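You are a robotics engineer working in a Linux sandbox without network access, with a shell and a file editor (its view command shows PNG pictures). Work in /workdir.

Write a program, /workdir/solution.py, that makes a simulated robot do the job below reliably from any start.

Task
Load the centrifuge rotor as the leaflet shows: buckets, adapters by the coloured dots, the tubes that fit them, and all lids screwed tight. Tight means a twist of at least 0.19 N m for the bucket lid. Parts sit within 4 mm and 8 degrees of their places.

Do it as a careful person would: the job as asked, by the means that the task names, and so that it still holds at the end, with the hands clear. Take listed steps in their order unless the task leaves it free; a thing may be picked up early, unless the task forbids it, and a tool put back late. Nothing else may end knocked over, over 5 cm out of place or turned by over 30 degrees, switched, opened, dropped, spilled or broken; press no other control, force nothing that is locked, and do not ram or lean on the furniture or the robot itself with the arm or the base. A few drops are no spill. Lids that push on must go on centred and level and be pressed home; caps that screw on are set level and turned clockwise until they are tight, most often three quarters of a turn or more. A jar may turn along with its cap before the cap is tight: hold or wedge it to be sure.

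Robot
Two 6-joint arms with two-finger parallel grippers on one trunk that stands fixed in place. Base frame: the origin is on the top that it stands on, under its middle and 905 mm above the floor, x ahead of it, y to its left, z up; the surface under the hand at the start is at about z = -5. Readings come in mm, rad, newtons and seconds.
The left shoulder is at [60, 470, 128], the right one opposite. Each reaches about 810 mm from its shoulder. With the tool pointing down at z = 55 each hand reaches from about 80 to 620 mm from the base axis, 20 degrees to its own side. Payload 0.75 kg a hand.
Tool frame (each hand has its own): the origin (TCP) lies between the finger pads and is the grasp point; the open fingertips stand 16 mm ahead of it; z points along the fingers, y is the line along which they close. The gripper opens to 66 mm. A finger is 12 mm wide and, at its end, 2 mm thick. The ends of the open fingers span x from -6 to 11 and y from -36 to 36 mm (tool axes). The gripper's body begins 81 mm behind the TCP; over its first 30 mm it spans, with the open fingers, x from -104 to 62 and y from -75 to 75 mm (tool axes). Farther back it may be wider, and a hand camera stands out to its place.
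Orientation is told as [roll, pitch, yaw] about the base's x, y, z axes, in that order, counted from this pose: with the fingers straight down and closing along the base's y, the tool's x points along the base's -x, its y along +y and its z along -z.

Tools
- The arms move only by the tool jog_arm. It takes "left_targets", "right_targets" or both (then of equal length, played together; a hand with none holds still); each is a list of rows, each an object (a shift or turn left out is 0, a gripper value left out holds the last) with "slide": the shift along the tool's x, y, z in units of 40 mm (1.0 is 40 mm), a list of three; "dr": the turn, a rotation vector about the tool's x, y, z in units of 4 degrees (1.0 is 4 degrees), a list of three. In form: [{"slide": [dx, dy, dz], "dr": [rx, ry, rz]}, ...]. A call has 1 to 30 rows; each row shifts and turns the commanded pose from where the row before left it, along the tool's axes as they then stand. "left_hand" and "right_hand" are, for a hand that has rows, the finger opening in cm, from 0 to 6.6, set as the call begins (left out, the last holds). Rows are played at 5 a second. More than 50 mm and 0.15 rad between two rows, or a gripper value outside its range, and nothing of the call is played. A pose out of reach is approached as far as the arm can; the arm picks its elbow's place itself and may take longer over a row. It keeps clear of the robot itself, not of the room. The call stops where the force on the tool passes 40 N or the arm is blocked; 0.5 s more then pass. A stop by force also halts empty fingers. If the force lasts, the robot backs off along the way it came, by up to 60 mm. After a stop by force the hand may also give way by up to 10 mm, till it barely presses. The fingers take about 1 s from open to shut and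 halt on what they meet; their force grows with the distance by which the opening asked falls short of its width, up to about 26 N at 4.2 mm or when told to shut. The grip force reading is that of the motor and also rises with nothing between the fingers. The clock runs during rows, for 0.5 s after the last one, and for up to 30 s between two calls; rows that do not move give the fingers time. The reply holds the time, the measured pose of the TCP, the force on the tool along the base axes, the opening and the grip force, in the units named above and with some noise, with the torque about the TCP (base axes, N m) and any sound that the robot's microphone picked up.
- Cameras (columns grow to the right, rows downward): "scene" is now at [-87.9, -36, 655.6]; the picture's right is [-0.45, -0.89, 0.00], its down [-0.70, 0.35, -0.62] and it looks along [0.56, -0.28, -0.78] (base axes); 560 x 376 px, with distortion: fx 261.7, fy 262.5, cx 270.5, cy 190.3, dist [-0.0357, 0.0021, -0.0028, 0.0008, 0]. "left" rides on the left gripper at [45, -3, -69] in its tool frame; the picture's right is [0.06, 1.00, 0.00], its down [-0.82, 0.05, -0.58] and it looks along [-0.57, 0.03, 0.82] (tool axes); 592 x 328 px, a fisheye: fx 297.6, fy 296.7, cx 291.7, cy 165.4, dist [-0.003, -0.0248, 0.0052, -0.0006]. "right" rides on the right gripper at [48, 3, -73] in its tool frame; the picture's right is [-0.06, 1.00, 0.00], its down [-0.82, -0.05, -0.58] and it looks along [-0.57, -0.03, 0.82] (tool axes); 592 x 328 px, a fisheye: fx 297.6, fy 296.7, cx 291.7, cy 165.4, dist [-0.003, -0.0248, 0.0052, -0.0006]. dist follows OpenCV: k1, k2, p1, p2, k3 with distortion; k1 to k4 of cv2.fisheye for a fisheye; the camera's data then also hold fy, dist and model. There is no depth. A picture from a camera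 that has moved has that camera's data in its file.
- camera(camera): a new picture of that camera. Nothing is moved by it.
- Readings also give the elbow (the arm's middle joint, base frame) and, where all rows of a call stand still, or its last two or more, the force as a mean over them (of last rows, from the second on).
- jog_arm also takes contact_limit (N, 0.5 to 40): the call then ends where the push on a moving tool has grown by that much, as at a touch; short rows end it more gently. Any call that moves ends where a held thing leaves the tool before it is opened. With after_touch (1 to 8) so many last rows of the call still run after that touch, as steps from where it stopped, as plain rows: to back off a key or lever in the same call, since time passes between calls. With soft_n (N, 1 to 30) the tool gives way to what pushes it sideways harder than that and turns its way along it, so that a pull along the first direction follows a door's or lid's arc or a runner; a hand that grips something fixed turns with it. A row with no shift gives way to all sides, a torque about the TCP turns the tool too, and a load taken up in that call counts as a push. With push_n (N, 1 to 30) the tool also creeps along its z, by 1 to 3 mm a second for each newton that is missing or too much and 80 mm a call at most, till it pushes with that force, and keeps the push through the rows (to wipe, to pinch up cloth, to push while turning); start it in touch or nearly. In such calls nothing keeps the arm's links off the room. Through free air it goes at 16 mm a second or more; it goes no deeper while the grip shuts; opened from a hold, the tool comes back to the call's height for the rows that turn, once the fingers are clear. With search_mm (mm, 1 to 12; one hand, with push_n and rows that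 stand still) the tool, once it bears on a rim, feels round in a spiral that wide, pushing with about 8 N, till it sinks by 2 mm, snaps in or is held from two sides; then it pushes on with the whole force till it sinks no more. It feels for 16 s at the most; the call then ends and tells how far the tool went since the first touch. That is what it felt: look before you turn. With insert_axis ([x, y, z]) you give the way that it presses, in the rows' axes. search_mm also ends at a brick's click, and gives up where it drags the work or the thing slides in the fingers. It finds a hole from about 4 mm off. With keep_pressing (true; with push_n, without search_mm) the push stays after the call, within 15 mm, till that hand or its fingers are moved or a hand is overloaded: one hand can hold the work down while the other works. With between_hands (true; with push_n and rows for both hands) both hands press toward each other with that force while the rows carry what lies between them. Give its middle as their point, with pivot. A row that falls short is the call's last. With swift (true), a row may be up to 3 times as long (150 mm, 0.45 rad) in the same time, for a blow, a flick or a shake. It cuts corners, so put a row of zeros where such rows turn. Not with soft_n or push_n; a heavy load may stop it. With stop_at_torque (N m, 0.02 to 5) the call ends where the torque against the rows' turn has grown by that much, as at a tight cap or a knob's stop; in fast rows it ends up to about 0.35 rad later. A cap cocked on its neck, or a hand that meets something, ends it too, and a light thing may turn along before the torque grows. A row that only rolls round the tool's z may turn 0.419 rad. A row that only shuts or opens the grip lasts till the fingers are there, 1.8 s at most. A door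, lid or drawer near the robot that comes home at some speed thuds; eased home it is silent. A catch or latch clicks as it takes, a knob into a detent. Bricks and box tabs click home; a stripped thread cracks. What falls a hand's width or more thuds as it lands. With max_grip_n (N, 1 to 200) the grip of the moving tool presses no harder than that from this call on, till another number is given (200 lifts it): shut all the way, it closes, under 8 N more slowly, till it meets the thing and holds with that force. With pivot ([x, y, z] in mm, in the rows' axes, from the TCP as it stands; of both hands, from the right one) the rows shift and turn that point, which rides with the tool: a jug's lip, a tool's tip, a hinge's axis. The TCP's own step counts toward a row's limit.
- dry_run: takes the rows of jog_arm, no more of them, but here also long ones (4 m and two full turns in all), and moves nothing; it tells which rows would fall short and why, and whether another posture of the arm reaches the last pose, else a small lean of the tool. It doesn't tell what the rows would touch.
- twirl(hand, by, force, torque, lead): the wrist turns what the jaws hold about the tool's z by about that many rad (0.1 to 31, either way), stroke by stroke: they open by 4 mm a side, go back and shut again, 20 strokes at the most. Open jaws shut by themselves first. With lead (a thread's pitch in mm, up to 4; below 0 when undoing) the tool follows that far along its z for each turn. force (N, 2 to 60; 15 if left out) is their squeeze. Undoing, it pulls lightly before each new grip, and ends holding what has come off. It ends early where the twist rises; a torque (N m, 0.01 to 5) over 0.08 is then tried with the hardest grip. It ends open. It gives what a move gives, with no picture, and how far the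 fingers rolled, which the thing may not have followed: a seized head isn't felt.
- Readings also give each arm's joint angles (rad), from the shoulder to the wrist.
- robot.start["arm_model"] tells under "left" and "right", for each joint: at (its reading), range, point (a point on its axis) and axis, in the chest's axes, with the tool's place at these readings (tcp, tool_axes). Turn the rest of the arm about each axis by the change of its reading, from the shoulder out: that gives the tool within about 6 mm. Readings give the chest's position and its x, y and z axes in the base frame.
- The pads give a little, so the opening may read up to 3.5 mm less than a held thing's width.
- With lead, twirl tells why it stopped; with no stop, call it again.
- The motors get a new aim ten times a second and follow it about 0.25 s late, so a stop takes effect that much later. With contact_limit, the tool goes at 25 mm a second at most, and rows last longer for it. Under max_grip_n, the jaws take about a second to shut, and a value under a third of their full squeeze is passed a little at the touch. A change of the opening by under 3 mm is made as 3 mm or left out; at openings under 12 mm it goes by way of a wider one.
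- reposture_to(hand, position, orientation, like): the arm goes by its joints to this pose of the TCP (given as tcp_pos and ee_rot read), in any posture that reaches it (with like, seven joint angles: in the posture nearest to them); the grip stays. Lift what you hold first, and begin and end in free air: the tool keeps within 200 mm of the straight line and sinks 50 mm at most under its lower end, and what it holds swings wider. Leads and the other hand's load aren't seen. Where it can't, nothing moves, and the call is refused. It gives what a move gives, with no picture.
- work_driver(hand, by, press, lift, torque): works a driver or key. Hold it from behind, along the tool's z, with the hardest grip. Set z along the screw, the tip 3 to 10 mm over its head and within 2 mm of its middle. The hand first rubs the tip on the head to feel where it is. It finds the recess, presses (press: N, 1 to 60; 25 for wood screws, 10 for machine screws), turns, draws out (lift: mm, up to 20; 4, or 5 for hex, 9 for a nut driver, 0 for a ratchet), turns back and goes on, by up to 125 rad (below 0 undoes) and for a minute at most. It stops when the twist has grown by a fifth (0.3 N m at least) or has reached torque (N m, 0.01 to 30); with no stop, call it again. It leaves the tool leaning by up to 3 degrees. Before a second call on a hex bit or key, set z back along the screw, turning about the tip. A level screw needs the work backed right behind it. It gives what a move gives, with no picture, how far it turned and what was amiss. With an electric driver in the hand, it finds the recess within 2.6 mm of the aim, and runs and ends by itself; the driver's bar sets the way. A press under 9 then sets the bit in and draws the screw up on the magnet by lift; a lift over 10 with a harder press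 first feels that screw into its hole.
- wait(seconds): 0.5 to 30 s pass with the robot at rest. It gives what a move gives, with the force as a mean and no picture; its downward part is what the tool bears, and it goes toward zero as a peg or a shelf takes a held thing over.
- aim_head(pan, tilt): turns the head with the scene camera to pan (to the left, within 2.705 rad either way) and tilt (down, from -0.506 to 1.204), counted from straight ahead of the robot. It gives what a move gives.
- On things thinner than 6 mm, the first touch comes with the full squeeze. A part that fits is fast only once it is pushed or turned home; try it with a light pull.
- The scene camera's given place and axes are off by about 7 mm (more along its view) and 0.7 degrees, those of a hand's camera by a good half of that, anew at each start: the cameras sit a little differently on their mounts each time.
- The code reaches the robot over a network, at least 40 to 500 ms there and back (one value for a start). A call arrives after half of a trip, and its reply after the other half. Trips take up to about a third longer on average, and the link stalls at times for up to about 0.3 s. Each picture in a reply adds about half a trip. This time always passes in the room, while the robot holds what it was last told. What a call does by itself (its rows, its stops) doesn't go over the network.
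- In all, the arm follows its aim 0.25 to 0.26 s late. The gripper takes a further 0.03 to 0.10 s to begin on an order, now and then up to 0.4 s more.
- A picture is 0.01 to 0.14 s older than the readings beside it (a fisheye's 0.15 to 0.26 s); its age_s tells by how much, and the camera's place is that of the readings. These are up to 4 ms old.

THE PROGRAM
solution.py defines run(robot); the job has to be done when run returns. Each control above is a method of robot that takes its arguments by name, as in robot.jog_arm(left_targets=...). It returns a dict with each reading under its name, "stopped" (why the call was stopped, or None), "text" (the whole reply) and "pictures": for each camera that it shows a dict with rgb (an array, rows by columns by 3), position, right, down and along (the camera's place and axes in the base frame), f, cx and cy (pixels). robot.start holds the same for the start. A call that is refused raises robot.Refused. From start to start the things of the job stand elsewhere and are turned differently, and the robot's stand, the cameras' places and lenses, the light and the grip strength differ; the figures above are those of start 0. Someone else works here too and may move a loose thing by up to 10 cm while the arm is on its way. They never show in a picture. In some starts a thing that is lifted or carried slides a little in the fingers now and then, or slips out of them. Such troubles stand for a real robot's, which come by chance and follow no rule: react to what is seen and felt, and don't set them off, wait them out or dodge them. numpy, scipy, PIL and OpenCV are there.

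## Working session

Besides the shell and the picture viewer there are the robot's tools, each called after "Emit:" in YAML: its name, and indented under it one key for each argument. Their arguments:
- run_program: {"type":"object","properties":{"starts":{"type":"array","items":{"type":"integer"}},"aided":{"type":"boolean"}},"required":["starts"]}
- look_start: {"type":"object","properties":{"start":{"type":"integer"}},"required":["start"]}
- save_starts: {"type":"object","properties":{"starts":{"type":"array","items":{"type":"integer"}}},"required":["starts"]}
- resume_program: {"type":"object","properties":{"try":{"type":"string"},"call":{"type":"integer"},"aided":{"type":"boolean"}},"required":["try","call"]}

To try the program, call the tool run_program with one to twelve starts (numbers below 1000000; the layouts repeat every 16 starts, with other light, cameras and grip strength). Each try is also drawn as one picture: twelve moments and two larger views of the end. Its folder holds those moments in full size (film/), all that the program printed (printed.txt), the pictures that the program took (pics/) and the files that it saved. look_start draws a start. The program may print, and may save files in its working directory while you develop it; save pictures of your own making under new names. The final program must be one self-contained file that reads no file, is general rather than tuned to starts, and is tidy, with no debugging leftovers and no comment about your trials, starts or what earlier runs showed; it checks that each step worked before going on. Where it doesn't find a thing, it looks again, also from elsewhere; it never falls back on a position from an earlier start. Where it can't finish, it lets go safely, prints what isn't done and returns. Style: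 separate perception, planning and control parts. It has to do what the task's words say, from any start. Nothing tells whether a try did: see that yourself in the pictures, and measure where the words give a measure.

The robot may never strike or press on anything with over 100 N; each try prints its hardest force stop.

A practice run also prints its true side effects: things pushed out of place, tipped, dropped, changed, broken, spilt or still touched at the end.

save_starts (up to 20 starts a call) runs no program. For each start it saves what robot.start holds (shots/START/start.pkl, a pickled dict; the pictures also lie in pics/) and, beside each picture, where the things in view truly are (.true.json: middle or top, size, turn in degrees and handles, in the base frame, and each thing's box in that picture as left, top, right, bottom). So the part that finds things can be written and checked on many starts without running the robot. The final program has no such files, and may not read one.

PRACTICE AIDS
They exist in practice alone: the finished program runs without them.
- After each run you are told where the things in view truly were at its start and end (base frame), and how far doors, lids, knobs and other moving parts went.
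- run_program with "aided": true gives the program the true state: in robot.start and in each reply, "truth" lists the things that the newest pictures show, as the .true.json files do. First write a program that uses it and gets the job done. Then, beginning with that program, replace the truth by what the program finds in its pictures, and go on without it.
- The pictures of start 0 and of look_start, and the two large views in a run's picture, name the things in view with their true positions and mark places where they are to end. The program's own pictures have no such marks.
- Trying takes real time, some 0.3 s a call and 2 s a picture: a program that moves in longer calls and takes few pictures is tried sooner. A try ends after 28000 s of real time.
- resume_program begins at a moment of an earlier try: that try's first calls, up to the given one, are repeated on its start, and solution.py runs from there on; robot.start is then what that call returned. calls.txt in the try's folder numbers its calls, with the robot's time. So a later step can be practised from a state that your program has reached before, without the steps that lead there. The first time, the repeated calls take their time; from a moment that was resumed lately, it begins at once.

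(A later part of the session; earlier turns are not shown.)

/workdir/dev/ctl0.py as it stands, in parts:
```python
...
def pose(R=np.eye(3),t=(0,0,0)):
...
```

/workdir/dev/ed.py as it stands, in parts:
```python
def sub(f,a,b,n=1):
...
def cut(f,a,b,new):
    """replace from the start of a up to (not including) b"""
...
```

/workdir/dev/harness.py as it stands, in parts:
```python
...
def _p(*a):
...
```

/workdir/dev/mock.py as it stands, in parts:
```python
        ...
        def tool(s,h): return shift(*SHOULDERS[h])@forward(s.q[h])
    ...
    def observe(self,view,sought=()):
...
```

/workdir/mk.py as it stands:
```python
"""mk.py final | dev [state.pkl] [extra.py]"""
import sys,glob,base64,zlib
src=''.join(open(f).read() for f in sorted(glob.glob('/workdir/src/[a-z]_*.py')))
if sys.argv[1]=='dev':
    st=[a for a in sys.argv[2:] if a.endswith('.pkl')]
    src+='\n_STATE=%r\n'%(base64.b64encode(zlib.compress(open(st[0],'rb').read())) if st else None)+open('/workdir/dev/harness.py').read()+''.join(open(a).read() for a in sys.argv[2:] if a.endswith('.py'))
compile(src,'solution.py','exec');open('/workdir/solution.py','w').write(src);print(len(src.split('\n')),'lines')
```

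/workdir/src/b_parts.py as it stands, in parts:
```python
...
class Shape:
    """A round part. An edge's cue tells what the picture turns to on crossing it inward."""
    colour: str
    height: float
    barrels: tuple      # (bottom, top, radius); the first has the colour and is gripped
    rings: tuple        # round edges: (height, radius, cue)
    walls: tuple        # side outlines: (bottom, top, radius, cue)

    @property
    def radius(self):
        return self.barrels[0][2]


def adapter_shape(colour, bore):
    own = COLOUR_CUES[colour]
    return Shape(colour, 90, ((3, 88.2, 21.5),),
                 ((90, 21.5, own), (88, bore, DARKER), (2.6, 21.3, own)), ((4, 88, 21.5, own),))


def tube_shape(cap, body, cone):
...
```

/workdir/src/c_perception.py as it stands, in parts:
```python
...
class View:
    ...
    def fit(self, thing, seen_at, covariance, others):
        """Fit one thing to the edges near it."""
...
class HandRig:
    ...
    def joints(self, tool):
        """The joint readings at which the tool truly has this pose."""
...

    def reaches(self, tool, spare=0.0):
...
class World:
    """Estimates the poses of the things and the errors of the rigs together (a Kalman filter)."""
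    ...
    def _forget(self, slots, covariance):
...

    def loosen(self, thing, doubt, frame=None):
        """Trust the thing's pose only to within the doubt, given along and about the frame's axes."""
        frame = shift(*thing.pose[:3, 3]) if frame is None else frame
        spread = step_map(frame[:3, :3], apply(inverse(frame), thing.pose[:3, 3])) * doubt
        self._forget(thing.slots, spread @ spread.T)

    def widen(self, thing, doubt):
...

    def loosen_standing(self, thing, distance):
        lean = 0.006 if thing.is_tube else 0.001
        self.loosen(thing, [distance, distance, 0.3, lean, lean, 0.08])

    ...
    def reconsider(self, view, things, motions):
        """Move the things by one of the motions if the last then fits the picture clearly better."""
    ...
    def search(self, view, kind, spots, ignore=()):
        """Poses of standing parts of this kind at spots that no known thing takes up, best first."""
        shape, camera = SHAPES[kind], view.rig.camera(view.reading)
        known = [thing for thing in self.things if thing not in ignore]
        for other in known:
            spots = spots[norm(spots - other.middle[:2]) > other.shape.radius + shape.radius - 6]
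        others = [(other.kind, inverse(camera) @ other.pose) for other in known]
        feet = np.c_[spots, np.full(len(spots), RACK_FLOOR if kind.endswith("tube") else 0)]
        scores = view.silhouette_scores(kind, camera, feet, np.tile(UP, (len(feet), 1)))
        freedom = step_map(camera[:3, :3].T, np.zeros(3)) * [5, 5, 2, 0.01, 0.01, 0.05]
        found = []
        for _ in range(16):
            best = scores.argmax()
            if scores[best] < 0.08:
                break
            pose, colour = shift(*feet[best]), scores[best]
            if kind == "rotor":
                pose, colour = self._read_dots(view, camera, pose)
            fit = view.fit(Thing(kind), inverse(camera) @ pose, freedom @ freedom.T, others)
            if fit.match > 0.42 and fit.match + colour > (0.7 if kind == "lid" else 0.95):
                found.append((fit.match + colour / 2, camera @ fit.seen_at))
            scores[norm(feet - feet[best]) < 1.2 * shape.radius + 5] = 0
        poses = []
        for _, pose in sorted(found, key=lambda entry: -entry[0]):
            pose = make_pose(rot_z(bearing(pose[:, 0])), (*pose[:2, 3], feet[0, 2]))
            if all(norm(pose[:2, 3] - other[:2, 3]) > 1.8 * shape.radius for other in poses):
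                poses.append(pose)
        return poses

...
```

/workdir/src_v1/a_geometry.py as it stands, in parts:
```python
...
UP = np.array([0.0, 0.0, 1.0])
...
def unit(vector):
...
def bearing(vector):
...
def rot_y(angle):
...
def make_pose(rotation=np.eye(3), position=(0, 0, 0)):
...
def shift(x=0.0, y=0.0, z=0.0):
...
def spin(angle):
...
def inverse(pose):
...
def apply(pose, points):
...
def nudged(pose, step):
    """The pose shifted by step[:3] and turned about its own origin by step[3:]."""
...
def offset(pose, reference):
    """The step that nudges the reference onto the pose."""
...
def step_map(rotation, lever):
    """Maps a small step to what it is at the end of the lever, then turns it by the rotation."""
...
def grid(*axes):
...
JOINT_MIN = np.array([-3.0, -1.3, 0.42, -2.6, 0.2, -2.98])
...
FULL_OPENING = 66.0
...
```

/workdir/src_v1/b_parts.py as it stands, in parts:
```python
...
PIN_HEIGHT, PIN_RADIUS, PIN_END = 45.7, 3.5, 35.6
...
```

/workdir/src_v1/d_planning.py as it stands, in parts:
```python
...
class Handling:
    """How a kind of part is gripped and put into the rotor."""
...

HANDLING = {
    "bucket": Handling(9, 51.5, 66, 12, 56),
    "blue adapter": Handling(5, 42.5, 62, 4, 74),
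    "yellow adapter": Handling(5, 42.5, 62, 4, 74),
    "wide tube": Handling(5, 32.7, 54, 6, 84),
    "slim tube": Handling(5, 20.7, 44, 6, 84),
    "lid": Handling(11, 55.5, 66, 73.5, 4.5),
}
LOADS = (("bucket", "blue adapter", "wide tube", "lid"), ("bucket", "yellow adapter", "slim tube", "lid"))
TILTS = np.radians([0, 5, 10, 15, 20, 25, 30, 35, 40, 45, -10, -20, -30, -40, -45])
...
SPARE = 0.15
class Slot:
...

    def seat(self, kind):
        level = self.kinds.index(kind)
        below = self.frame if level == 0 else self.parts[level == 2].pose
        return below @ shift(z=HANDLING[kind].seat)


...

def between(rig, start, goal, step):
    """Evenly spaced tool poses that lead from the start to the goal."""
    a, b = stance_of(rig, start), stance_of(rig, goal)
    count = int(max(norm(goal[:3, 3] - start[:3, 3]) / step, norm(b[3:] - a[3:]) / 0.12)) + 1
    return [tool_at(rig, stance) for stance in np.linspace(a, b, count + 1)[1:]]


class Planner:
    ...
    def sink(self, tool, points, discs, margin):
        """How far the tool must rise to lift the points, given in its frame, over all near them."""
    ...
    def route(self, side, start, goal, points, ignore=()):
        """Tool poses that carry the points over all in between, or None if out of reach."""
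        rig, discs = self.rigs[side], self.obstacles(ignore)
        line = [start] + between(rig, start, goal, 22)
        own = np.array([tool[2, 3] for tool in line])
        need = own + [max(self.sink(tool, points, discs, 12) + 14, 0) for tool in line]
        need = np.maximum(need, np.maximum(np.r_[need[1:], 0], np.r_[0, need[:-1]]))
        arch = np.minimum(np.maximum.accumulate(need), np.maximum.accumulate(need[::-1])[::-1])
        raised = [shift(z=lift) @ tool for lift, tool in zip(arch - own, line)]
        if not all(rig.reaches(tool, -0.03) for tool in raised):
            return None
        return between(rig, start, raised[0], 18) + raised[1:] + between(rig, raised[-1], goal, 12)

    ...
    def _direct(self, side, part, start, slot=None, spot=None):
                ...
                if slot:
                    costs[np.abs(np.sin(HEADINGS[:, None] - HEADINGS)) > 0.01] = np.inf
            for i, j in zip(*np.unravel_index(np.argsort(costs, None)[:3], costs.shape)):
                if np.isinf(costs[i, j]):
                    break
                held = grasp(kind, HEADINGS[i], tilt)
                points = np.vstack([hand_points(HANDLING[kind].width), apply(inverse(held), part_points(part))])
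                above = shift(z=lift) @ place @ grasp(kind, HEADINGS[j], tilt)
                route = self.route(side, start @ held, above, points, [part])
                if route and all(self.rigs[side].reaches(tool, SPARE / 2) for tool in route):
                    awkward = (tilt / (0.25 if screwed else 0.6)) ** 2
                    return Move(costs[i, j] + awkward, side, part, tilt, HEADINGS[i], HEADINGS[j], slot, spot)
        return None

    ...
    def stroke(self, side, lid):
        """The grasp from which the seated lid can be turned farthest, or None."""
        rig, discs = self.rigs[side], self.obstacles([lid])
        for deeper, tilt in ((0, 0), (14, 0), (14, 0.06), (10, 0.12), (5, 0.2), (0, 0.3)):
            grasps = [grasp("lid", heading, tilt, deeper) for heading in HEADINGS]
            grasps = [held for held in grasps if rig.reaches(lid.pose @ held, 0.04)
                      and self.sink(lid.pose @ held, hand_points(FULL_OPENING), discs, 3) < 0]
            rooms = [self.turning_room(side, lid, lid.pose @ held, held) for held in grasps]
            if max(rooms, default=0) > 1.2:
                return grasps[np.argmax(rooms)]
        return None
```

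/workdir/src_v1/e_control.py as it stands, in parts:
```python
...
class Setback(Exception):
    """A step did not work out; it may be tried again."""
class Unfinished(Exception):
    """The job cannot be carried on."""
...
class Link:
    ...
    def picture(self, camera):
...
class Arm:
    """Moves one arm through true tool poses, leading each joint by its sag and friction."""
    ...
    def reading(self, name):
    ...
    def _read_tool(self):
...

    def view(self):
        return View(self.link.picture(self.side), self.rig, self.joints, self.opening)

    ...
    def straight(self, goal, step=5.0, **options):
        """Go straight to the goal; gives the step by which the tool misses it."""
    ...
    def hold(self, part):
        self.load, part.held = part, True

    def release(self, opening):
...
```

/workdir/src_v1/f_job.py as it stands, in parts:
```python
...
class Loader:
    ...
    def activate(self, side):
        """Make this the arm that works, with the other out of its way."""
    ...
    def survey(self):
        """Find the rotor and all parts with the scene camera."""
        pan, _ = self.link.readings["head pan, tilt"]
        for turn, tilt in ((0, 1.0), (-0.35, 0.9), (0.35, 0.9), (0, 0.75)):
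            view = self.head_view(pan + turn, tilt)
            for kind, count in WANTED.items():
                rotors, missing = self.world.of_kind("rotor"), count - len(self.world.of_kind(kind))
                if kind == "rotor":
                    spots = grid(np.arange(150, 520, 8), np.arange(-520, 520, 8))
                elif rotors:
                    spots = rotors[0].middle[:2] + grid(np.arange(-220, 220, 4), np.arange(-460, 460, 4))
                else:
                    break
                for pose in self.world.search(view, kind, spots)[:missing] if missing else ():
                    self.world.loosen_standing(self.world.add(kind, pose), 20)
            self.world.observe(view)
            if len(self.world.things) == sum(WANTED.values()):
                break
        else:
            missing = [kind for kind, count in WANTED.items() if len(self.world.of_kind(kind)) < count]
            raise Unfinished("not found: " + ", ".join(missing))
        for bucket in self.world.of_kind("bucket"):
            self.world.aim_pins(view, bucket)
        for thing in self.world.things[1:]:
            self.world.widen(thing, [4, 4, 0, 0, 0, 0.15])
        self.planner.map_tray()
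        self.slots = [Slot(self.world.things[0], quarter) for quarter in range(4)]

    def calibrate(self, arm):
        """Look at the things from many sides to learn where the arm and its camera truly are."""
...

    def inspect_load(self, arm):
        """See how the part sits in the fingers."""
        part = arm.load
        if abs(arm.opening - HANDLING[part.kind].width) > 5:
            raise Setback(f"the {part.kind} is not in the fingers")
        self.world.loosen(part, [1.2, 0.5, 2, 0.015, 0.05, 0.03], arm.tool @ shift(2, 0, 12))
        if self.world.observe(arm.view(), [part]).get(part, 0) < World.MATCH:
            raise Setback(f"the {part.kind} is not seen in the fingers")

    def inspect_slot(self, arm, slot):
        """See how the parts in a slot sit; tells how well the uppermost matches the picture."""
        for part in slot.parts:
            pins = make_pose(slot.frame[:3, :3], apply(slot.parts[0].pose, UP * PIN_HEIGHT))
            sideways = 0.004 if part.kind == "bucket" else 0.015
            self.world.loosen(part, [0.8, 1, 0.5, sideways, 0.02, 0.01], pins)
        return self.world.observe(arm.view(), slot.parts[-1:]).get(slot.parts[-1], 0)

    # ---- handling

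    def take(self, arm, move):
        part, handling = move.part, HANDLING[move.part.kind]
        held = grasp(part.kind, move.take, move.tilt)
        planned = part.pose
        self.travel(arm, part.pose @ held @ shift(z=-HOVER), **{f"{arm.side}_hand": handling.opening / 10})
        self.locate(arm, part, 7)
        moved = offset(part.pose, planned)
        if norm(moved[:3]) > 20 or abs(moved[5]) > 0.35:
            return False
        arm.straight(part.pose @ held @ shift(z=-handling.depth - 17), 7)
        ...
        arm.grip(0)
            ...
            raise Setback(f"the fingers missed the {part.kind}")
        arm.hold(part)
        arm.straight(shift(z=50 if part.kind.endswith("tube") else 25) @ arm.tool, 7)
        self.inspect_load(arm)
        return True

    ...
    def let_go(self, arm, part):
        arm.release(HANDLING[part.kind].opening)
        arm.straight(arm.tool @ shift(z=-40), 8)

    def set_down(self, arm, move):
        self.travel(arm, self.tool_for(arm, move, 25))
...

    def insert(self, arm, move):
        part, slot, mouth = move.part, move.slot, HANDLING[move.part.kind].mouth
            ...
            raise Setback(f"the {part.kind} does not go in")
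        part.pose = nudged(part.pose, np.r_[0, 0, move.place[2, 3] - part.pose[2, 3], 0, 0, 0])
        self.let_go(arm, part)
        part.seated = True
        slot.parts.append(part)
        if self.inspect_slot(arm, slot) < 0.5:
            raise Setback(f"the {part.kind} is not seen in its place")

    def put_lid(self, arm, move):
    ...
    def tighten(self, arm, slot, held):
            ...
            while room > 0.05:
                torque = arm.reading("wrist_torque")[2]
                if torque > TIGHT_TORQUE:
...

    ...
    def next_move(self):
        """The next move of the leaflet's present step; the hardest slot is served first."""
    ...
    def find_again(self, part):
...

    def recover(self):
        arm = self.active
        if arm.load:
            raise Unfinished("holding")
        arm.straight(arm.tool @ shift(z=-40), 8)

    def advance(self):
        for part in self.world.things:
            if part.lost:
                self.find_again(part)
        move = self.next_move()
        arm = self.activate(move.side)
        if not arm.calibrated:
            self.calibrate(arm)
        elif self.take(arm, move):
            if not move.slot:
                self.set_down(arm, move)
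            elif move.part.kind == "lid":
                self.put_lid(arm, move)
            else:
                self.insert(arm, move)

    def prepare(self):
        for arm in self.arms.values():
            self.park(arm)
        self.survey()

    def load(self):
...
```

```bash
cd /workdir && cat dev/harness.py dev/mock.py dev/mockall.sh dev/ed.py dev/tr.sh dev/show.py dev/lib.py dev/t_hand.py
```

```text
# ---------------- development harness (not part of the final program)
import pickle as _pk, sys as _sys, types as _ty, time as _tm, base64 as _b64, zlib as _zl, os as _os, functools as _ft, traceback as _tb
np.set_printoptions(precision=1,suppress=True,linewidth=220)
_m=_ty.ModuleType('sol');_sys.modules['sol']=_m
for _k,_v in list(globals().items()):
    if isinstance(_v,type) and _v.__module__==Shape.__module__ and _k!='Shape': _v.__module__='sol';setattr(_m,_k,_v)
Shape.__module__='sol';_m.Shape=Shape
_NAME={'bucket':'rotor bucket','lid':'bucket lid','blue adapter':'tube adapter','yellow adapter':'tube adapter','wide tube':'wide culture tube','slim tube':'slim culture tube'}
class _D: calls=0;depth=0;L=None;nv=0;truth={};log=[];t0=_tm.time()
_LOG=open('trace.txt','w',buffering=1)
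def _p(*a):
    print('%4d'%_D.calls,'  '*_D.depth,*a,file=_LOG)
    if a[0] in('STOPPED','SOUND','SETBACK','NOTE'): print(_D.calls,*[str(x)[:110] for x in a])
def _true(t):
    T=[x for x in _D.L.link.readings.get('truth',[]) if x['name']==_NAME.get(t.kind)]
    if not T: return ''
    x=min(T,key=lambda x:norm(t.middle-x['centre']))
    return 'est-true %s tilt %.1f/%s yaw %.0f'%(t.middle-x['centre'],np.degrees(slant(t.pose)),x['tilt'],(np.degrees(bearing(t.pose[:,0]))-x['yaw']+90)%180-90 if t.kind=='bucket' else x['yaw'])
_call=Link.call
def _c(self,name,**k):
    r=_call(self,name,**k);_D.calls+=1
    _D.log.append((_D.calls,name,k,{a:b for a,b in r.items() if a!='pictures'}))
    if r.get('stopped'): _p('STOPPED',r['stopped'])
    for l in r['text'].split('\n'):
        if 'sound' in l or 'heard' in l: _p('SOUND',l)
    return r
Link.call=_c
Link.__getstate__=lambda s:dict(readings={k:v for k,v in s.readings.items() if k!='pictures'})
_vi=View.__init__
def _v(self,picture,rig,reading,opening=None): _vi(self,picture,rig,reading,opening);self.args=(picture,rig,reading,opening)
View.__init__=_v
_ob=World.observe
def _o(self,view,sought=()):
    _D.nv+=1;_os.makedirs('obs',exist_ok=True);_pk.dump((self,view.args,list(sought),_D.L.link.readings.get('truth')),open('obs/%03d.pkl'%_D.nv,'wb'))
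    b={t:t.pose for t in sought};m=_ob(self,view,sought)
    _p('obs %d'%_D.nv,' '.join('%s%s %.2f'%(t.kind[:2],'*'*(t in sought),x) for t,x in m.items()),'sag',view.rig.values[18:21])
    for t in sought: d=offset(t.pose,b[t]);_p('   ',t.kind,'moved',d[:3],np.degrees(d[3:]),'at',t.pose[:3,3],_true(t))
    return m
World.observe=_o
_at=Arm.attempt
def _a(self,poses,**k):
    r=_at(self,poses,**k);e=offset(self.tool,poses[-1]);_D.log.append((_D.calls,'ctl',self.side,[self.rig.joints(p) for p in poses],self.joints,self.drag))
    _p('go',self.side[0],len(poses),self.tool[:3,3],'err',e[:3],np.degrees(e[3:]),'q6 %.0f'%np.degrees(self.joints[5]),'F',self.reading('wrist_force'),'Tz %.2f w %.1f'%(self.reading('wrist_torque')[2],self.opening),*(('foot %.1f'%self.load.pose[2,3],_true(self.load)) if self.load else ()));return r
Arm.attempt=_a
def _trace(name):
    f=getattr(Loader,name)
    def g(self,*a,**k):
        _D.L=self;mv=[x for x in a if isinstance(x,Move)]
        if name=='advance':
            _os.makedirs('state',exist_ok=True);_pk.dump((self,_D.calls),open('state/%04d.pkl'%_D.calls,'wb'))
        _p('>',name,*(['%s %s tilt %.0f cost %.2f slot %s'%(m.side,m.part.kind,np.degrees(m.tilt),m.cost,m.slot.quarter if m.slot else m.spot[:2,3]) for m in mv] if name=='take' else []),*(['t=%.0f wall %.0f'%(self.link.readings['time'],_tm.time()-_D.t0)] if name=='advance' else []));_D.depth+=1
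        try:
            r=f(self,*a,**k)
            if name=='inspect_slot':
                for t in a[1].parts: _p('slot',t.kind,(inverse(a[1].frame)@t.pose)[:3,3],_true(t))
            return r
        except (Setback,Unfinished) as e:
            if not hasattr(e,'told'): e.told=1;_p('SETBACK',e)
            raise
        finally: _D.depth-=1
    setattr(Loader,name,g)
for _n in 'prepare survey calibrate advance take insert set_down put_lid tighten line_up inspect_slot recover find_again final_check'.split():
    if hasattr(Loader,_n): _trace(_n)
_run=run
def run(robot):
    if _STATE:
        def init(self,robot):
            L,_D.calls=_pk.loads(_zl.decompress(_b64.b64decode(_STATE)));self.__dict__.update(L.__dict__);self.link.robot=robot;_D.L=self
        Loader.__init__=init;Loader.prepare=lambda s:None
    try: _run(robot)
    except Exception: print(_tb.format_exc())
    finally: _pk.dump(_D.log,open('log.pkl','wb'));print('calls',_D.calls,'wall',round(_tm.time()-_D.t0))
"""mock.py START... : kinematic stand-in for the robot, with perfect perception; runs solution.py (dev build)"""
import sys,os,pickle,json,glob,time
import numpy as np
def one(start,events):
    d=f'/tmp/mock{start}';os.makedirs(d,exist_ok=True);os.chdir(d)
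    import types;M=types.ModuleType('solm');sys.modules['solm']=M;G=M.__dict__
    exec(compile(open('/workdir/solution.py').read(),'solution.py','exec'),G);globals().update({k:v for k,v in G.items() if not k.startswith('__')})
    st=pickle.load(open(f'/workdir/shots/{start}/start.pkl','rb'));rng=np.random.default_rng(start)
    cache=f'/tmp/mock{start}/truth.pkl'
    if not os.path.exists(cache):
        T=json.load(open(glob.glob(f'/workdir/shots/{start}/pics/*scene*.true.json')[0]));T=T if isinstance(T,list) else T['things']
        b=[t for t in T if t['name']=='rotor bucket'];yaw=np.radians(b[0]['yaw']);yaw=(yaw+np.pi/4)%(np.pi/2)-np.pi/4
        LAY=[('bucket',0,170),('bucket',90,170),('bucket',0,270),('bucket',90,270),('lid',-90,170),('lid',-90,265),('lid',-45,360),('lid',45,360),('blue adapter',-61,-165),('yellow adapter',29,-165),('blue adapter',29,-245),('yellow adapter',-61,-245),('wide tube',-93,-335),('slim tube',-31,-335),('slim tube',31,-335),('wide tube',93,-335)]
        P=np.array([t['centre'][:2] for t in T if t['name'] in('rotor bucket','bucket lid','tube adapter')]);L=np.array([(rot_z(yaw)@[u,v,0])[:2] for _,u,v in LAY])
        c=min((P[0]-l for l in L),key=lambda c:norm(P[:,None]-(L+c)).min(1).sum())
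        pickle.dump([('rotor',make_pose(rot_z(yaw+np.pi/4),(*c,0)))]+[(k,make_pose(rot_z(yaw),(*(c+l),4*k.endswith('tube')))) for (k,_,_),l in zip(LAY,L)],open(cache,'wb'))
    class B: pass
    bodies=[]
    for k,p in pickle.load(open(cache,'rb')): b=B();b.kind,b.pose,b.turn=k,p,0;bodies.append(b)
    rotor=bodies[0]
    def floor(b,pose):
        if slant(pose)>0.5: return -1e9
        z=4*b.kind.endswith('tube')
        if norm(pose[:2,3]-rotor.pose[:2,3])<90: z={'bucket':12,'lid':85.5-3*b.turn/2/np.pi}.get(b.kind,16 if 'adapter' in b.kind else 22)
        return z
    class R:
        class Refused(Exception): pass
        def __init__(s):
            s.start=st;s.r={k:v for k,v in st.items() if k not in('pictures','truth')};s.q={};s.C={};s.held={};s.t=0;s.n=0
            for h in SHOULDERS:
                s.q[h]=backward(shift(*-SHOULDERS[h])@make_pose(Rotation.from_euler('xyz',st[h+'_ee_rot']).as_matrix()@DOWN,st[h+'_tcp_pos']));s.C[h]=forward(command_for(s.q[h],0));s.held[h]=None
        def tool(s,h): return shift(*SHOULDERS[h])@forward(s.q[h])
        def reply(s,stopped=None):
            s.n+=1
            if s.n in events: events[s.n](s,bodies)
            for h in SHOULDERS:
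                T=s.tool(h);s.r[h+'_tcp_pos']=T[:3,3].round(1);s.r[h+'_ee_rot']=Rotation.from_matrix(T[:3,:3]@DOWN).as_euler('xyz').round(3)
            s.r.update(time=s.t,stopped=stopped,text='');return dict(s.r)
        def camera(s,camera): s.n+=1;return dict(pictures={camera:st['pictures'][camera]},text='',stopped=None)
        def aim_head(s,pan,tilt): return s.reply()
        def wait(s,seconds): return s.reply()
        def jog_arm(s,**k):
            h='left' if 'left_targets' in k else 'right';rows=k[h+'_targets'];assert 1<=len(rows)<=30;json.dumps(k);s.t+=.7+.2*len(rows);stop=None
            if h+'_hand' in k:
                w=k[h+'_hand']*10;assert 0<=w<=66.01;b=s.held[h] and s.held[h][0]
                if b and w>HANDLING[b.kind].width:
                    s.held[h]=None
                    if slant(b.pose)<.5: b.pose=make_pose(rot_z(bearing(b.pose[:,0])),(*b.pose[:2,3],floor(b,b.pose)))
                elif not b:
                    for b in bodies[1:]:
                        p=apply(inverse(b.pose)@s.tool(h),[2,0,9])
                        if w<HANDLING[b.kind].width and norm(p[:2])<9 and 0<p[2]<SHAPES[b.kind].height and (not s.held[h] or HANDLING[b.kind].width>HANDLING[s.held[h][0].kind].width): s.held[h]=(b,inverse(s.tool(h))@b.pose)
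                s.r[h+'_grip_width']=HANDLING[s.held[h][0].kind].width if s.held[h] else w
            tq=0
            for r in rows:
                step=np.r_[np.array(r.get('slide',[0,0,0]))*40,np.radians(np.array(r.get('dr',[0,0,0]))*4)]
                if norm(step[:3])>50 or norm(step[3:])>.15: raise s.Refused('row too long')
                s.C[h]=s.C[h]@nudged(np.eye(4),step);sag,band=joint_give(s.q[h]);c=backward(s.C[h])+sag
                s.q[h]=np.clip(s.q[h],c-band*1.05,c+band*1.05)
                if s.held[h]:
                    b,rel=s.held[h];p=s.tool(h)@rel
                    if b.kind=='lid' and floor(b,p)>50 and p[2,3]<floor(b,p)+1.5: b.turn=min(b.turn-offset(p,b.pose)[5],9.45)
                    if p[2,3]<floor(b,p): s.q[h]=backward(shift(z=floor(b,p)-p[2,3])@forward(s.q[h]));p=s.tool(h)@rel
                    b.pose=p;tq0=s.r[h+'_wrist_torque'][2];tq=max(b.turn-8.85,0)*.8+.04
                    if tq-tq0>k.get('stop_at_torque',9): stop='torque';s.C[h]=forward(s.q[h]);break
            s.r[h+'_wrist_torque']=[0,0,tq];return s.reply(stop)
    robot=R()
    def vinit(self,picture,rig,reading,opening=None): self.rig,self.reading=rig,reading
    def observe(self,view,sought=()):
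        out={}
        for t in self.things:
            b=min((b for b in bodies if b.kind==t.kind),key=lambda b:norm(b.pose[:3,3]-t.pose[:3,3]));ok=norm(b.pose[:3,3]-t.pose[:3,3])<20 and slant(b.pose,t.pose)<.4
            out[t]=.9 if ok else .05
            if ok: t.pose=b.pose if t.kind in('rotor',) or (t.kind=='bucket' and t.pose[:3,0]@b.pose[:3,0]>0) else b.pose@spin(np.pi if t.kind=='bucket' else bearing((inverse(b.pose)@t.pose)[:,0]))
        return out
    def search(self,view,kind,spots,ignore=(),**k): return [b.pose for b in bodies if b.kind==kind and not any(t.kind==kind and t not in ignore and not t.lost and norm(t.pose[:3,3]-b.pose[:3,3])<15 for t in self.things)]
    View.__init__=vinit;World.observe=observe;World.search=search;World.aim_pins=lambda *a:None
    class NP: dump=staticmethod(lambda *a:None)
    G['_pk']=NP
    t0=time.time();G['run'](robot)
    print('start',start,'robot s %.0f'%robot.t,'cpu %.0f'%(time.time()-t0),'in rotor',sum(norm(b.pose[:2,3]-rotor.pose[:2,3])<90 for b in bodies[1:]),'turns',[round(float(b.turn),2) for b in bodies if b.kind=='lid'])
if __name__=='__main__':
    for s in sys.argv[1:]: one(int(s),{})
#!/bin/bash
cd /workdir; export OMP_NUM_THREADS=1 OPENBLAS_NUM_THREADS=1
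echo ${@:-0 1 2 3 4 5 6 7 8 10 11 12 13 14 15} | tr ' ' '\n' | xargs -P2 -I{} sh -c 'python3 dev/mock.py {} 2>&1 | grep -v "STOPPED torque" > /tmp/m{}.txt; (tail -6 /tmp/m{}.txt | grep -v "^calls"; grep "> take" /tmp/mock{}/trace.txt | sed -E "s/.*take (.)[a-z]+ (..)[a-z ]+ tilt (-?[0-9]+) cost [0-9.]+ slot (.).*/\1:\2\3>\4/" | tr "\n" " "; echo) > /tmp/mm{}.txt; cat /tmp/mm{}.txt'
def sub(f,a,b,n=1):
    f={'a':'a_geometry','b':'b_parts','c':'c_perception','d':'d_planning','e':'e_control','f':'f_job'}.get(f,f);f=f if '/' in f else f'/workdir/src/{f}.py'
    s=open(f).read();assert s.count(a)>=1,(f,a);assert n!=1 or s.count(a)==1,('many',f,a);open(f,'w').write(s.replace(a,b))
def cut(f,a,b,new):
    """replace from the start of a up to (not including) b"""
    f={'a':'a_geometry','b':'b_parts','c':'c_perception','d':'d_planning','e':'e_control','f':'f_job'}.get(f,f);f=f if '/' in f else f'/workdir/src/{f}.py'
    s=open(f).read();i=s.index(a);j=s.index(b,i+1) if b else len(s);open(f,'w').write(s[:i]+new+s[j:])
#!/bin/bash
# tr.sh RUN FROM TO : compact trace
awk -v a=$2 -v b=$3 '$1>=a && $1<=b' /workdir/runs/$1/trace.txt | sed -E 's/ +/ /g; s/\[ /[/g; s/ \]/]/g; s/ sag \[.*//; s/est-true/e-t/; s/ q6 -?[0-9]+//' | sed -E '/obs [0-9]/ s/ (bu|li|bl|ye|wi|sl) [0-9.]+//g' | cut -c1-200
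"""show.py RUN:N ... [crop=x0,y0,x1,y1] [s=scale] : picture and fitted overlay"""
exec(open('/workdir/dev/lib.py').read())
o=dict(a.split('=') for a in sys.argv[1:] if '=' in a);s=float(o.get('s',1.3));rows=[]
for a in sys.argv[1:]:
    if '=' in a: continue
    r,n=a.split(':');w,v,sought,T=load_obs(r,int(n))
    if 'pre' not in o: m=w.observe(v,sought);print(a,{t.kind:round(float(x),2) for t,x in m.items() if t in sought})
    A,B=plain(v,s),overlay(v,w,s)
    if 'crop' in o: x0,y0,x1,y1=[int(int(x)*s) for x in o['crop'].split(',')];A,B=A[y0:y1,x0:x1],B[y0:y1,x0:x1]
    rows.append(B if 'one' in o else np.hstack([A,B]))
k=int(o.get('cols',1));rows+=[0*rows[0]]*(-len(rows)%k)
save(np.vstack([np.hstack(rows[i:i+k]) for i in range(0,len(rows),k)]))
import glob,pickle,sys,time,json
for _f in sorted(glob.glob('/workdir/src/[a-z]_*.py')): exec(compile(open(_f).read(),_f,'exec'))
sys.path.insert(0,'/workdir/dev')
from mont import mont
np.set_printoptions(precision=2,suppress=True,linewidth=220)
def given(p):
    u,_,v=np.linalg.svd(np.array([p['right'],p['down'],p['along']]).T);return make_pose(u@v,p['position'])
def readtool(r,h): return make_pose(Rotation.from_euler('xyz',r[h+'_ee_rot']).as_matrix()@DOWN,r[h+'_tcp_pos'])
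def overlay(view,world,scale=1.6,gamma=.7):
    a=cv2.resize((255*(np.clip(view.image,0,255)/255.)**gamma).astype(np.uint8),None,fx=scale,fy=scale,interpolation=cv2.INTER_CUBIC)
    s=world._in_camera(view,np.zeros(len(world.covariance)))
    for t,o in world._outlines(view,s,world.things).items():
        for p in o.pixels: cv2.circle(a,tuple(np.round(((p+.5)*scale-.5)*16).astype(int).tolist()),10,(255,0,0),-1,cv2.LINE_AA,4)
    return a
def truth_of(s):
    T=json.load(open(glob.glob(f'/workdir/shots/{s}/pics/*scene*.true.json')[0]));return T if isinstance(T,list) else T.get('things',T)
NAME={'bucket':'rotor bucket','lid':'bucket lid','blue adapter':'tube adapter','yellow adapter':'tube adapter','wide tube':'wide culture tube','slim tube':'slim culture tube'}
def survey0(w,v):
    out=''
    for kind,n in WANTED.items():
        spots=grid(np.arange(180,500,8),np.arange(-480,480,8)) if kind=='rotor' else w.things[0].pose[:2,3]+grid(np.arange(-200,200,4),np.arange(-440,440,4))
        P=w.search(v,kind,spots);out+=' %s %d'%(kind[:4],len(P))
        for p in P[:n]: t=w.add(kind,p);w.loosen_standing(t,20)
    return out
import types as _ty
_m=_ty.ModuleType('sol');_m.__dict__.update({k:v for k,v in globals().items() if isinstance(v,type)});sys.modules['sol']=_m
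def load_obs(run,n):
    w,args,sought,truth=pickle.load(open(f'/workdir/runs/{run}/obs/%03d.pkl'%n,'rb'))
    for t in w.things:
        t.shape=SHAPES[t.kind];t.is_tube=t.kind.endswith('tube')
        if not hasattr(t,'sunk'): t.sunk=0 if t.held else HANDLING[t.kind].mouth if t.seated else 36*t.is_tube
    return w,View(*args),sought,truth
def plain(view,scale=1.6,gamma=.7): return cv2.resize((255*(np.clip(view.image,0,255)/255.)**gamma).astype(np.uint8),None,fx=scale,fy=scale,interpolation=cv2.INTER_CUBIC)
def save(a,name='/tmp/o.png'): cv2.imwrite(name,a[...,::-1])
def hits(view,world,things,scale=3,gamma=.7):
    a=plain(view,scale,gamma);s=world._in_camera(view,np.zeros(len(world.covariance)))
    for t,o in world._outlines(view,s,things).items():
        d,w=view.nearest_edges(o,2)
        for p,dd,ww in zip(o.pixels,d,w):
            k=ww*(abs(dd)<1.3);cv2.circle(a,tuple(np.round(((p+.5)*scale-.5)*16).astype(int).tolist()),22,(int(255*(1-k)),int(255*k),int(255*(ww<.5))),-1,cv2.LINE_AA,4)
    return a
"""replay in-hand looks of runs with the present perception"""
exec(open('/workdir/dev/lib.py').read())
def slips(tool):
    pads=tool@shift(2,0,9)
    return [shift(z=-d)@pads@make_pose(rot_y(a),(x,0,0))@inverse(pads) for a,d,x in grid(np.radians(np.arange(-60,61,3)),[-3,0,3,6,10],[0])]
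for run in sys.argv[1:]:
  for f in sorted(glob.glob(f'/workdir/runs/{run}/obs/*.pkl')):
    n=int(f[-7:-4]);w,v,sought,T=load_obs(run,n)
    if not(sought and sought[0].held): continue
    t=sought[0];tool=v.rig.tool(v.reading);b=inverse(v.rig.camera(v.reading))@t.pose;t0=time.time()
    w.loosen(t,[.7,1,2,.012,.012,.02],tool@shift(2,0,9));m=w.observe(v,[t]).get(t,0);tool=v.rig.tool(v.reading)
    r=w.reconsider(v,[t],slips(tool))
    if r: w.loosen(t,[.7,1,2,.012,.012,.02],tool@shift(2,0,9));m=w.observe(v,[t]).get(t,0)
    M=v.rig.mount();d=offset(M@inverse(v.rig.camera(v.reading))@t.pose,M@b)
    x=min([x for x in T if x['name']==NAME[t.kind]],key=lambda x:norm(t.middle-x['centre']))
    print(run,n,t.kind,'m %.2f'%m,'WIDE'*r,d[:3].round(1),np.degrees(d[3:]).round(1),'tilt %.1f/%s'%(np.degrees(slant(t.pose)),x['tilt']),(t.middle-x['centre']).round(1),'%.1fs'%(time.time()-t0))
```

```bash
cd /workdir && cat > /tmp/e1.py <<'EOF'
exec(open('/workdir/dev/ed.py').read())
# ---- perception
cut('c','    def loosen(self, thing, doubt, frame=None):','    def loosen_standing','''    def widen(self, things, doubt, frame=None):
        """Allow that the things have moved as one by the doubt, given along and about the frame's axes."""
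        frame = shift(*things[0].pose[:3, 3]) if frame is None else frame
        slots = np.concatenate([thing.slots for thing in things])
        spread = np.vstack([step_map(frame[:3, :3], apply(inverse(frame), thing.pose[:3, 3])) * doubt
                            for thing in things])
        self.covariance[np.ix_(slots, slots)] += spread @ spread.T

    def loosen(self, thing, doubt, frame=None):
        """Trust the thing's pose only to within the doubt, whatever was known of it before."""
        self._forget(thing.slots, 0)
        self.widen([thing], doubt, frame)

''')
sub('c','fit.match > 0.42 and fit.match + colour > (0.7 if kind == "lid" else 0.95)','fit.match > 0.55 if kind == "lid" else fit.match > max(0.42, 0.95 - colour)')
# ---- planning
cut('d','HANDLING = {','LOADS =','''HANDLING = {
    "bucket": Handling(12, 51.5, 66, 12, 56),
    "blue adapter": Handling(6, 42.5, 62, 4, 74),
    "yellow adapter": Handling(6, 42.5, 62, 4, 74),
    "wide tube": Handling(11, 32.7, 54, 6, 84),
    "slim tube": Handling(11, 20.7, 44, 6, 84),
    "lid": Handling(17, 55.5, 66, 73.5, 4.5),
}
''')
sub('d','''    def seat(self, kind):''','''    @property
    def pins(self):
        """The frame whose y axis the bucket swings about."""
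        return make_pose(self.frame[:3, :3], apply(self.parts[0].pose, UP * PIN_HEIGHT))

    def seat(self, kind):''')
sub('d','''def between(rig''','''def eased(rig, tool):
    """The tool's pose, pitched about its own origin just as far as the arm's length calls for."""
    axis = unit(np.cross(tool[:3, 3] - rig.shoulder, UP))
    poses = (nudged(tool, np.r_[0, 0, 0, axis * pitch]) for pitch in np.arange(0, 0.7, 0.02))
    return next((pose for pose in poses if rig.joints(pose)[2] > JOINT_MIN[2] + 0.02), tool)


def between(rig''')
cut('d','        line = [start] + between(rig, start, goal, 22)','        if not all(rig.reaches(tool, -0.03)','''        raised = [start] + between(rig, start, goal, 22)
        for clearance in (14, 8):
            own = np.array([tool[2, 3] for tool in raised])
            need = own + [max(self.sink(tool, points, discs, 12) + clearance, 0) for tool in raised]
            need = np.maximum(need, np.maximum(np.r_[need[1:], 0], np.r_[0, need[:-1]]))
            arch = np.minimum(np.maximum.accumulate(need), np.maximum.accumulate(need[::-1])[::-1])
            raised = [eased(rig, shift(z=lift) @ tool) for lift, tool in zip(arch - own, raised)]
''')
sub('d','''                if route and all(self.rigs[side].reaches(tool, SPARE / 2) for tool in route):
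                    awkward = (tilt / (0.25 if screwed else 0.6)) ** 2''','''                if route:
                    awkward = (tilt / (0.25 if screwed else 0.35 if slot else 0.6)) ** 2''')
sub('d','''                route = self.route(side, start @ held, above, points, [part])
                if route:''','''                if self.route(side, start @ held, above, points, [part]):''')
sub('d','((0, 0), (14, 0), (14, 0.06), (10, 0.12), (5, 0.2), (0, 0.3))','((0, 0), (8, 0), (8, 0.06), (4, 0.12), (0, 0.2), (-6, 0.3))')
# ---- control
sub('e','''    def view(self):''','''    @property
    def twist(self):
        """The torque against a clockwise turn of the tool."""
        return -self.reading("wrist_torque") @ self._read_tool()[:3, 2]

    @property
    def pinch(self):
        """The frame in the middle of the grip on the load, with the tool's axes."""
        return make_pose(self.tool[:3, :3], self.load.top - 6 * self.load.pose[:3, 2])

    def view(self):''')
sub('e','''        self.load, part.held = part, True
''','''        """Take the part as held, centred between the fingers."""
        aside = apply(inverse(self.tool), part.top)[1]
        part.pose = shift(*-aside * self.tool[:3, 1]) @ part.pose
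        self.load, part.held = part, True
''')
# ---- job
sub('f','self.world.widen(thing, [4','self.world.widen([thing], [4')
cut('f','    def inspect_load','    # ---- handling','''    def inspect_load(self, arm):
        """See how the part sits in the fingers."""
        part = arm.load
        if abs(arm.opening - HANDLING[part.kind].width) > 5:
            raise Setback(f"the {part.kind} is not in the fingers")
        view, pinch = arm.view(), arm.pinch
        slips = [shift(z=-slide) @ pinch @ make_pose(rot_y(angle)) @ inverse(pinch)
                 for angle, slide in grid(np.radians(np.arange(-60, 61, 3)), (-3, 0, 3, 6, 10))]
        self.world.reconsider(view, [part], slips)
        self.world.loosen(part, [0.7, 1, 2, 0.012, 0.012, 0.02], arm.pinch)
        if self.world.observe(view, [part]).get(part, 0) < World.MATCH:
            raise Setback(f"the {part.kind} is not seen in the fingers")

    def inspect_slot(self, arm, slot):
        """See how the parts in a slot sit; tells how well the uppermost matches the picture."""
        view, pins, top = arm.view(), slot.pins, slot.parts[-1]
        swings = [pins @ make_pose(rot_y(angle)) @ inverse(pins) for angle in np.radians(np.arange(-40, 41, 2))]
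        self.world.reconsider(view, slot.parts, swings)
        self.world.widen(slot.parts, [0.6, 0.8, 0.3, 0.004, 0.012, 0.01], slot.pins)
        return self.world.observe(view, [top]).get(top, 0)

''')
sub('f','''        arm.hold(part)
        arm.straight(shift(z=50 if part.kind.endswith("tube") else 25) @ arm.tool, 7)
''','''        arm.hold(part)
        arm.straight(shift(z=50 if part.is_tube else 25) @ arm.tool, 7)
        part.sunk = 0
''')
sub('f','''        arm.straight(arm.tool @ shift(z=-40), 8)

    def set_down''','''        arm.straight(eased(arm.rig, arm.tool @ shift(z=-45)), 8)

    def set_down''')
sub('f','''        part.pose = nudged(part.pose, np.r_[0, 0, move.place[2, 3] - part.pose[2, 3], 0, 0, 0])
        self.let_go(arm, part)
        part.seated = True
        slot.parts.append(part)
''','''        self.let_go(arm, part)
        self.seat(part, slot)
''')
sub('f','''    def insert(self''','''    def seat(self, part, slot):
        """Take the part as sitting in the slot, with the play that it has there."""
        place = slot.seat(part.kind)
        part.pose = place @ spin(bearing((inverse(place) @ part.pose)[:, 0]))
        part.seated, part.sunk = True, HANDLING[part.kind].mouth * (part.kind != "lid")
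        self.world.loosen(part, [0.8, 0.8, 0.3, 0.008, 0.008, 0.02], shift(*part.middle))
        slot.parts.append(part)

    def insert(self''')
sub('f','torque = arm.reading("wrist_torque")[2]','torque = arm.twist')
cut('f','    def recover(self):','    def prepare','''    def recover(self):
        arm = self.active
        part = arm.load
        if part and abs(arm.opening - HANDLING[part.kind].width) < 5:
            raise Unfinished("holding")
        if part:
            part.lost = True
        arm.release(FULL_OPENING)
        arm.straight(eased(arm.rig, arm.tool @ shift(z=-40)), 8)

    def advance(self):
        for part in self.world.things:
            if part.lost:
                self.find_again(part)
        move = self.next_move()
        arm = self.activate(move.side)
        if not arm.calibrated:
            self.calibrate(arm)
        elif self.take(arm, move):
            if not move.slot:
                self.set_down(arm, move)
            elif move.part.kind == "lid":
                self.put_lid(arm, move)
            else:
                self.insert(arm, move)

''')
sub('/workdir/dev/mock.py','World.aim_pins=lambda *a:None','World.aim_pins=World.reconsider=lambda *a:None')
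sub('/workdir/dev/harness.py',"'Tz %.2f w %.1f'%(self.reading('wrist_torque')[2],self.opening)","'Tz %.2f w %.1f'%(self.twist,self.opening)")
sub('/workdir/dev/harness.py',"_at=Arm.attempt","""_rc=World.reconsider
def _r(self,view,things,motions):
    b=things[-1].pose;r=_rc(self,view,things,motions)
    if r: d=offset(things[-1].pose,b);_p('NOTE','reconsidered',things[-1].kind,d[:3],np.degrees(d[3:]))
    return r
World.reconsider=_r
_at=Arm.attempt""")
EOF
python3 /tmp/e1.py && python3 mk.py dev && time dev/mockall.sh
```

```text
1700 lines
start 0 robot s 868 cpu 17 in rotor 16 turns [9.26, 9.23, 9.24, 9.22]
r:bu0>2 r:bu0>0 r:bu0>3 r:bu10>1 r:bl0>0 r:bl0>2 r:ye0>3 r:ye0>1 r:wi0>0 r:wi0>2 r:sl0>3 r:sl0>1 r:li0>3 r:li0>0 r:li10>1 l:li0>[ r:li0>2 
start 1 robot s 970 cpu 24 in rotor 16 turns [9.27, 9.26, 9.23, 9.22]
r:bu0>2 r:bu0>3 r:bu10>1 l:bu0>[ r:bu0>0 r:bl0>2 r:bl0>0 r:ye0>1 r:ye0>3 r:wi0>2 r:wi0>0 r:sl0>1 r:sl0>3 r:li0>0 r:li0>3 l:li0>[ r:li0>2 l:li0>[ r:li0>1 
start 3 robot s 800 cpu 13 in rotor 16 turns [9.26, 9.23, 9.22, 9.25]
r:bu0>2 r:bu0>0 r:bu0>3 r:bu0>1 r:ye0>3 r:bl0>0 r:bl0>2 r:ye0>1 r:wi0>0 r:wi0>2 r:sl0>3 r:sl0>1 r:li0>2 r:li0>0 r:li0>3 r:li0>1 
start 2 robot s 915 cpu 21 in rotor 16 turns [9.23, 9.26, 9.23, 9.23]
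r:bu0>2 r:bu0>3 r:bu0>0 r:bu20>[ r:bu0>1 r:ye0>3 r:bl0>0 r:bl0>2 r:ye0>1 r:sl0>3 r:sl0>1 r:wi0>0 r:wi0>2 r:li0>1 r:li0>2 r:li15>[ r:li0>3 l:li0>[ r:li0>0 
start 4 robot s 814 cpu 15 in rotor 16 turns [9.26, 9.26, 9.25, 9.23]
r:bu0>2 r:bu0>0 r:bu0>3 r:bu5>1 r:ye0>1 r:ye0>3 r:bl0>0 r:bl0>2 r:wi0>0 r:wi0>2 r:sl0>1 r:sl0>3 r:li0>0 r:li0>3 r:li0>2 r:li15>[ r:li0>1 
start 6 robot s 943 cpu 14 in rotor 16 turns [9.22, 9.22, 9.26, 9.26]
l:bu5>3 l:bu0>2 l:bu0>1 l:bu0>0 l:ye25>[ l:bl15>0 l:ye15>3 r:ye0>[ l:ye0>1 r:bl0>2 r:wi35>0 r:sl30>1 r:sl15>3 r:wi10>2 l:li10>3 l:li0>2 l:li0>0 l:li0>1 
    kind = slot.kinds[len(slot.parts)]
           ~~~~~~~~~~^^^^^^^^^^^^^^^^^
IndexError: tuple index out of range

start 5 robot s 952 cpu 43 in rotor 16 turns [1.8, 9.27, 9.24, 9.26]
l:bu0>[ l:bu-20>2 r:bu15>3 l:bu10>0 l:bu0>1 r:bl15>0 r:bl0>2 r:ye0>1 r:ye0>3 r:wi20>0 r:sl10>1 r:sl5>3 r:wi0>2 r:li15>0 l:li0>[ r:li10>3 l:li0>[ r:li10>2 l:li5>1 
start 7 robot s 872 cpu 18 in rotor 16 turns [9.26, 9.26, 9.23, 9.22]
r:bu0>2 r:bu0>0 r:bu0>3 r:bu10>1 r:bl0>0 r:bl0>2 r:ye0>1 r:ye0>3 r:wi0>0 r:wi0>2 r:sl0>1 r:sl0>3 r:li0>3 r:li0>0 r:li10>2 l:li0>[ r:li0>1 
113 SETBACK there is no free way for the right arm
115 SETBACK there is no free way for the right arm
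116 SETBACK the right arm does not reach that far
Not done: the right arm does not reach that far
start 10 robot s 197 cpu 5 in rotor 4 turns [0.0, 0.0, 0.0, 0.0]
l:bu5>3 l:bu0>2 l:bu0>1 l:bu0>0 
420 SETBACK the left camera does not see the things where they should be
431 SETBACK the left camera does not see the things where they should be
442 SETBACK the left camera does not see the things where they should be
Not done: the left camera does not see the things where they should be
start 11 robot s 869 cpu 17 in rotor 15 turns [9.26, 9.23, 9.24, 0.0]
r:bu0>2 r:bu0>0 r:bu0>3 r:bu10>1 r:bl0>0 r:bl0>2 r:ye0>3 r:ye0>1 r:wi0>0 r:wi0>2 r:sl0>3 r:sl0>1 r:li0>3 r:li0>0 r:li10>1 
57 SETBACK there is no free way for the right arm
59 SETBACK there is no free way for the right arm
61 SETBACK there is no free way for the right arm
Not done: there is no free way for the right arm
start 8 robot s 118 cpu 32 in rotor 1 turns [0.0, 0.0, 0.0, 0.0]
r:bu-20>3 
start 12 robot s 861 cpu 17 in rotor 16 turns [9.26, 9.26, 9.26, 9.23]
r:bu0>2 r:bu0>0 r:bu0>3 r:bu15>1 r:bl0>2 r:bl0>0 r:ye0>1 r:ye0>3 r:wi0>2 r:wi0>0 r:sl0>1 r:sl0>3 r:li0>2 r:li0>1 r:li10>0 l:li0>[ r:li0>3 
start 13 robot s 799 cpu 14 in rotor 16 turns [9.23, 9.26, 9.23, 9.26]
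r:bu0>2 r:bu0>0 r:bu0>3 r:bu0>1 r:ye0>1 r:ye0>3 r:bl0>0 r:bl0>2 r:wi0>0 r:wi0>2 r:sl0>1 r:sl0>3 r:li0>3 r:li0>0 r:li0>1 r:li0>2 
start 14 robot s 893 cpu 19 in rotor 16 turns [9.26, 9.26, 9.23, 9.23]
r:bu0>2 r:bu0>1 r:bu0>3 r:bu15>0 r:ye0>1 r:bl0>2 r:bl0>0 r:ye0>3 r:wi0>2 r:wi0>0 r:sl0>1 r:sl0>3 r:li0>3 r:li0>0 r:li15>[ r:li0>2 l:li0>[ r:li0>1 
start 15 robot s 877 cpu 20 in rotor 16 turns [9.26, 9.23, 9.23, 9.26]
r:bu0>2 r:bu0>0 r:bu0>3 r:bu15>1 r:ye0>3 r:bl0>2 r:bl0>0 r:ye0>1 r:sl0>3 r:sl0>1 r:wi0>2 r:wi0>0 r:li0>1 r:li0>2 r:li15>[ r:li0>3 l:li0>[ r:li0>0 
real	2m28.555s
user	4m51.427s
sys	0m0.715s
```

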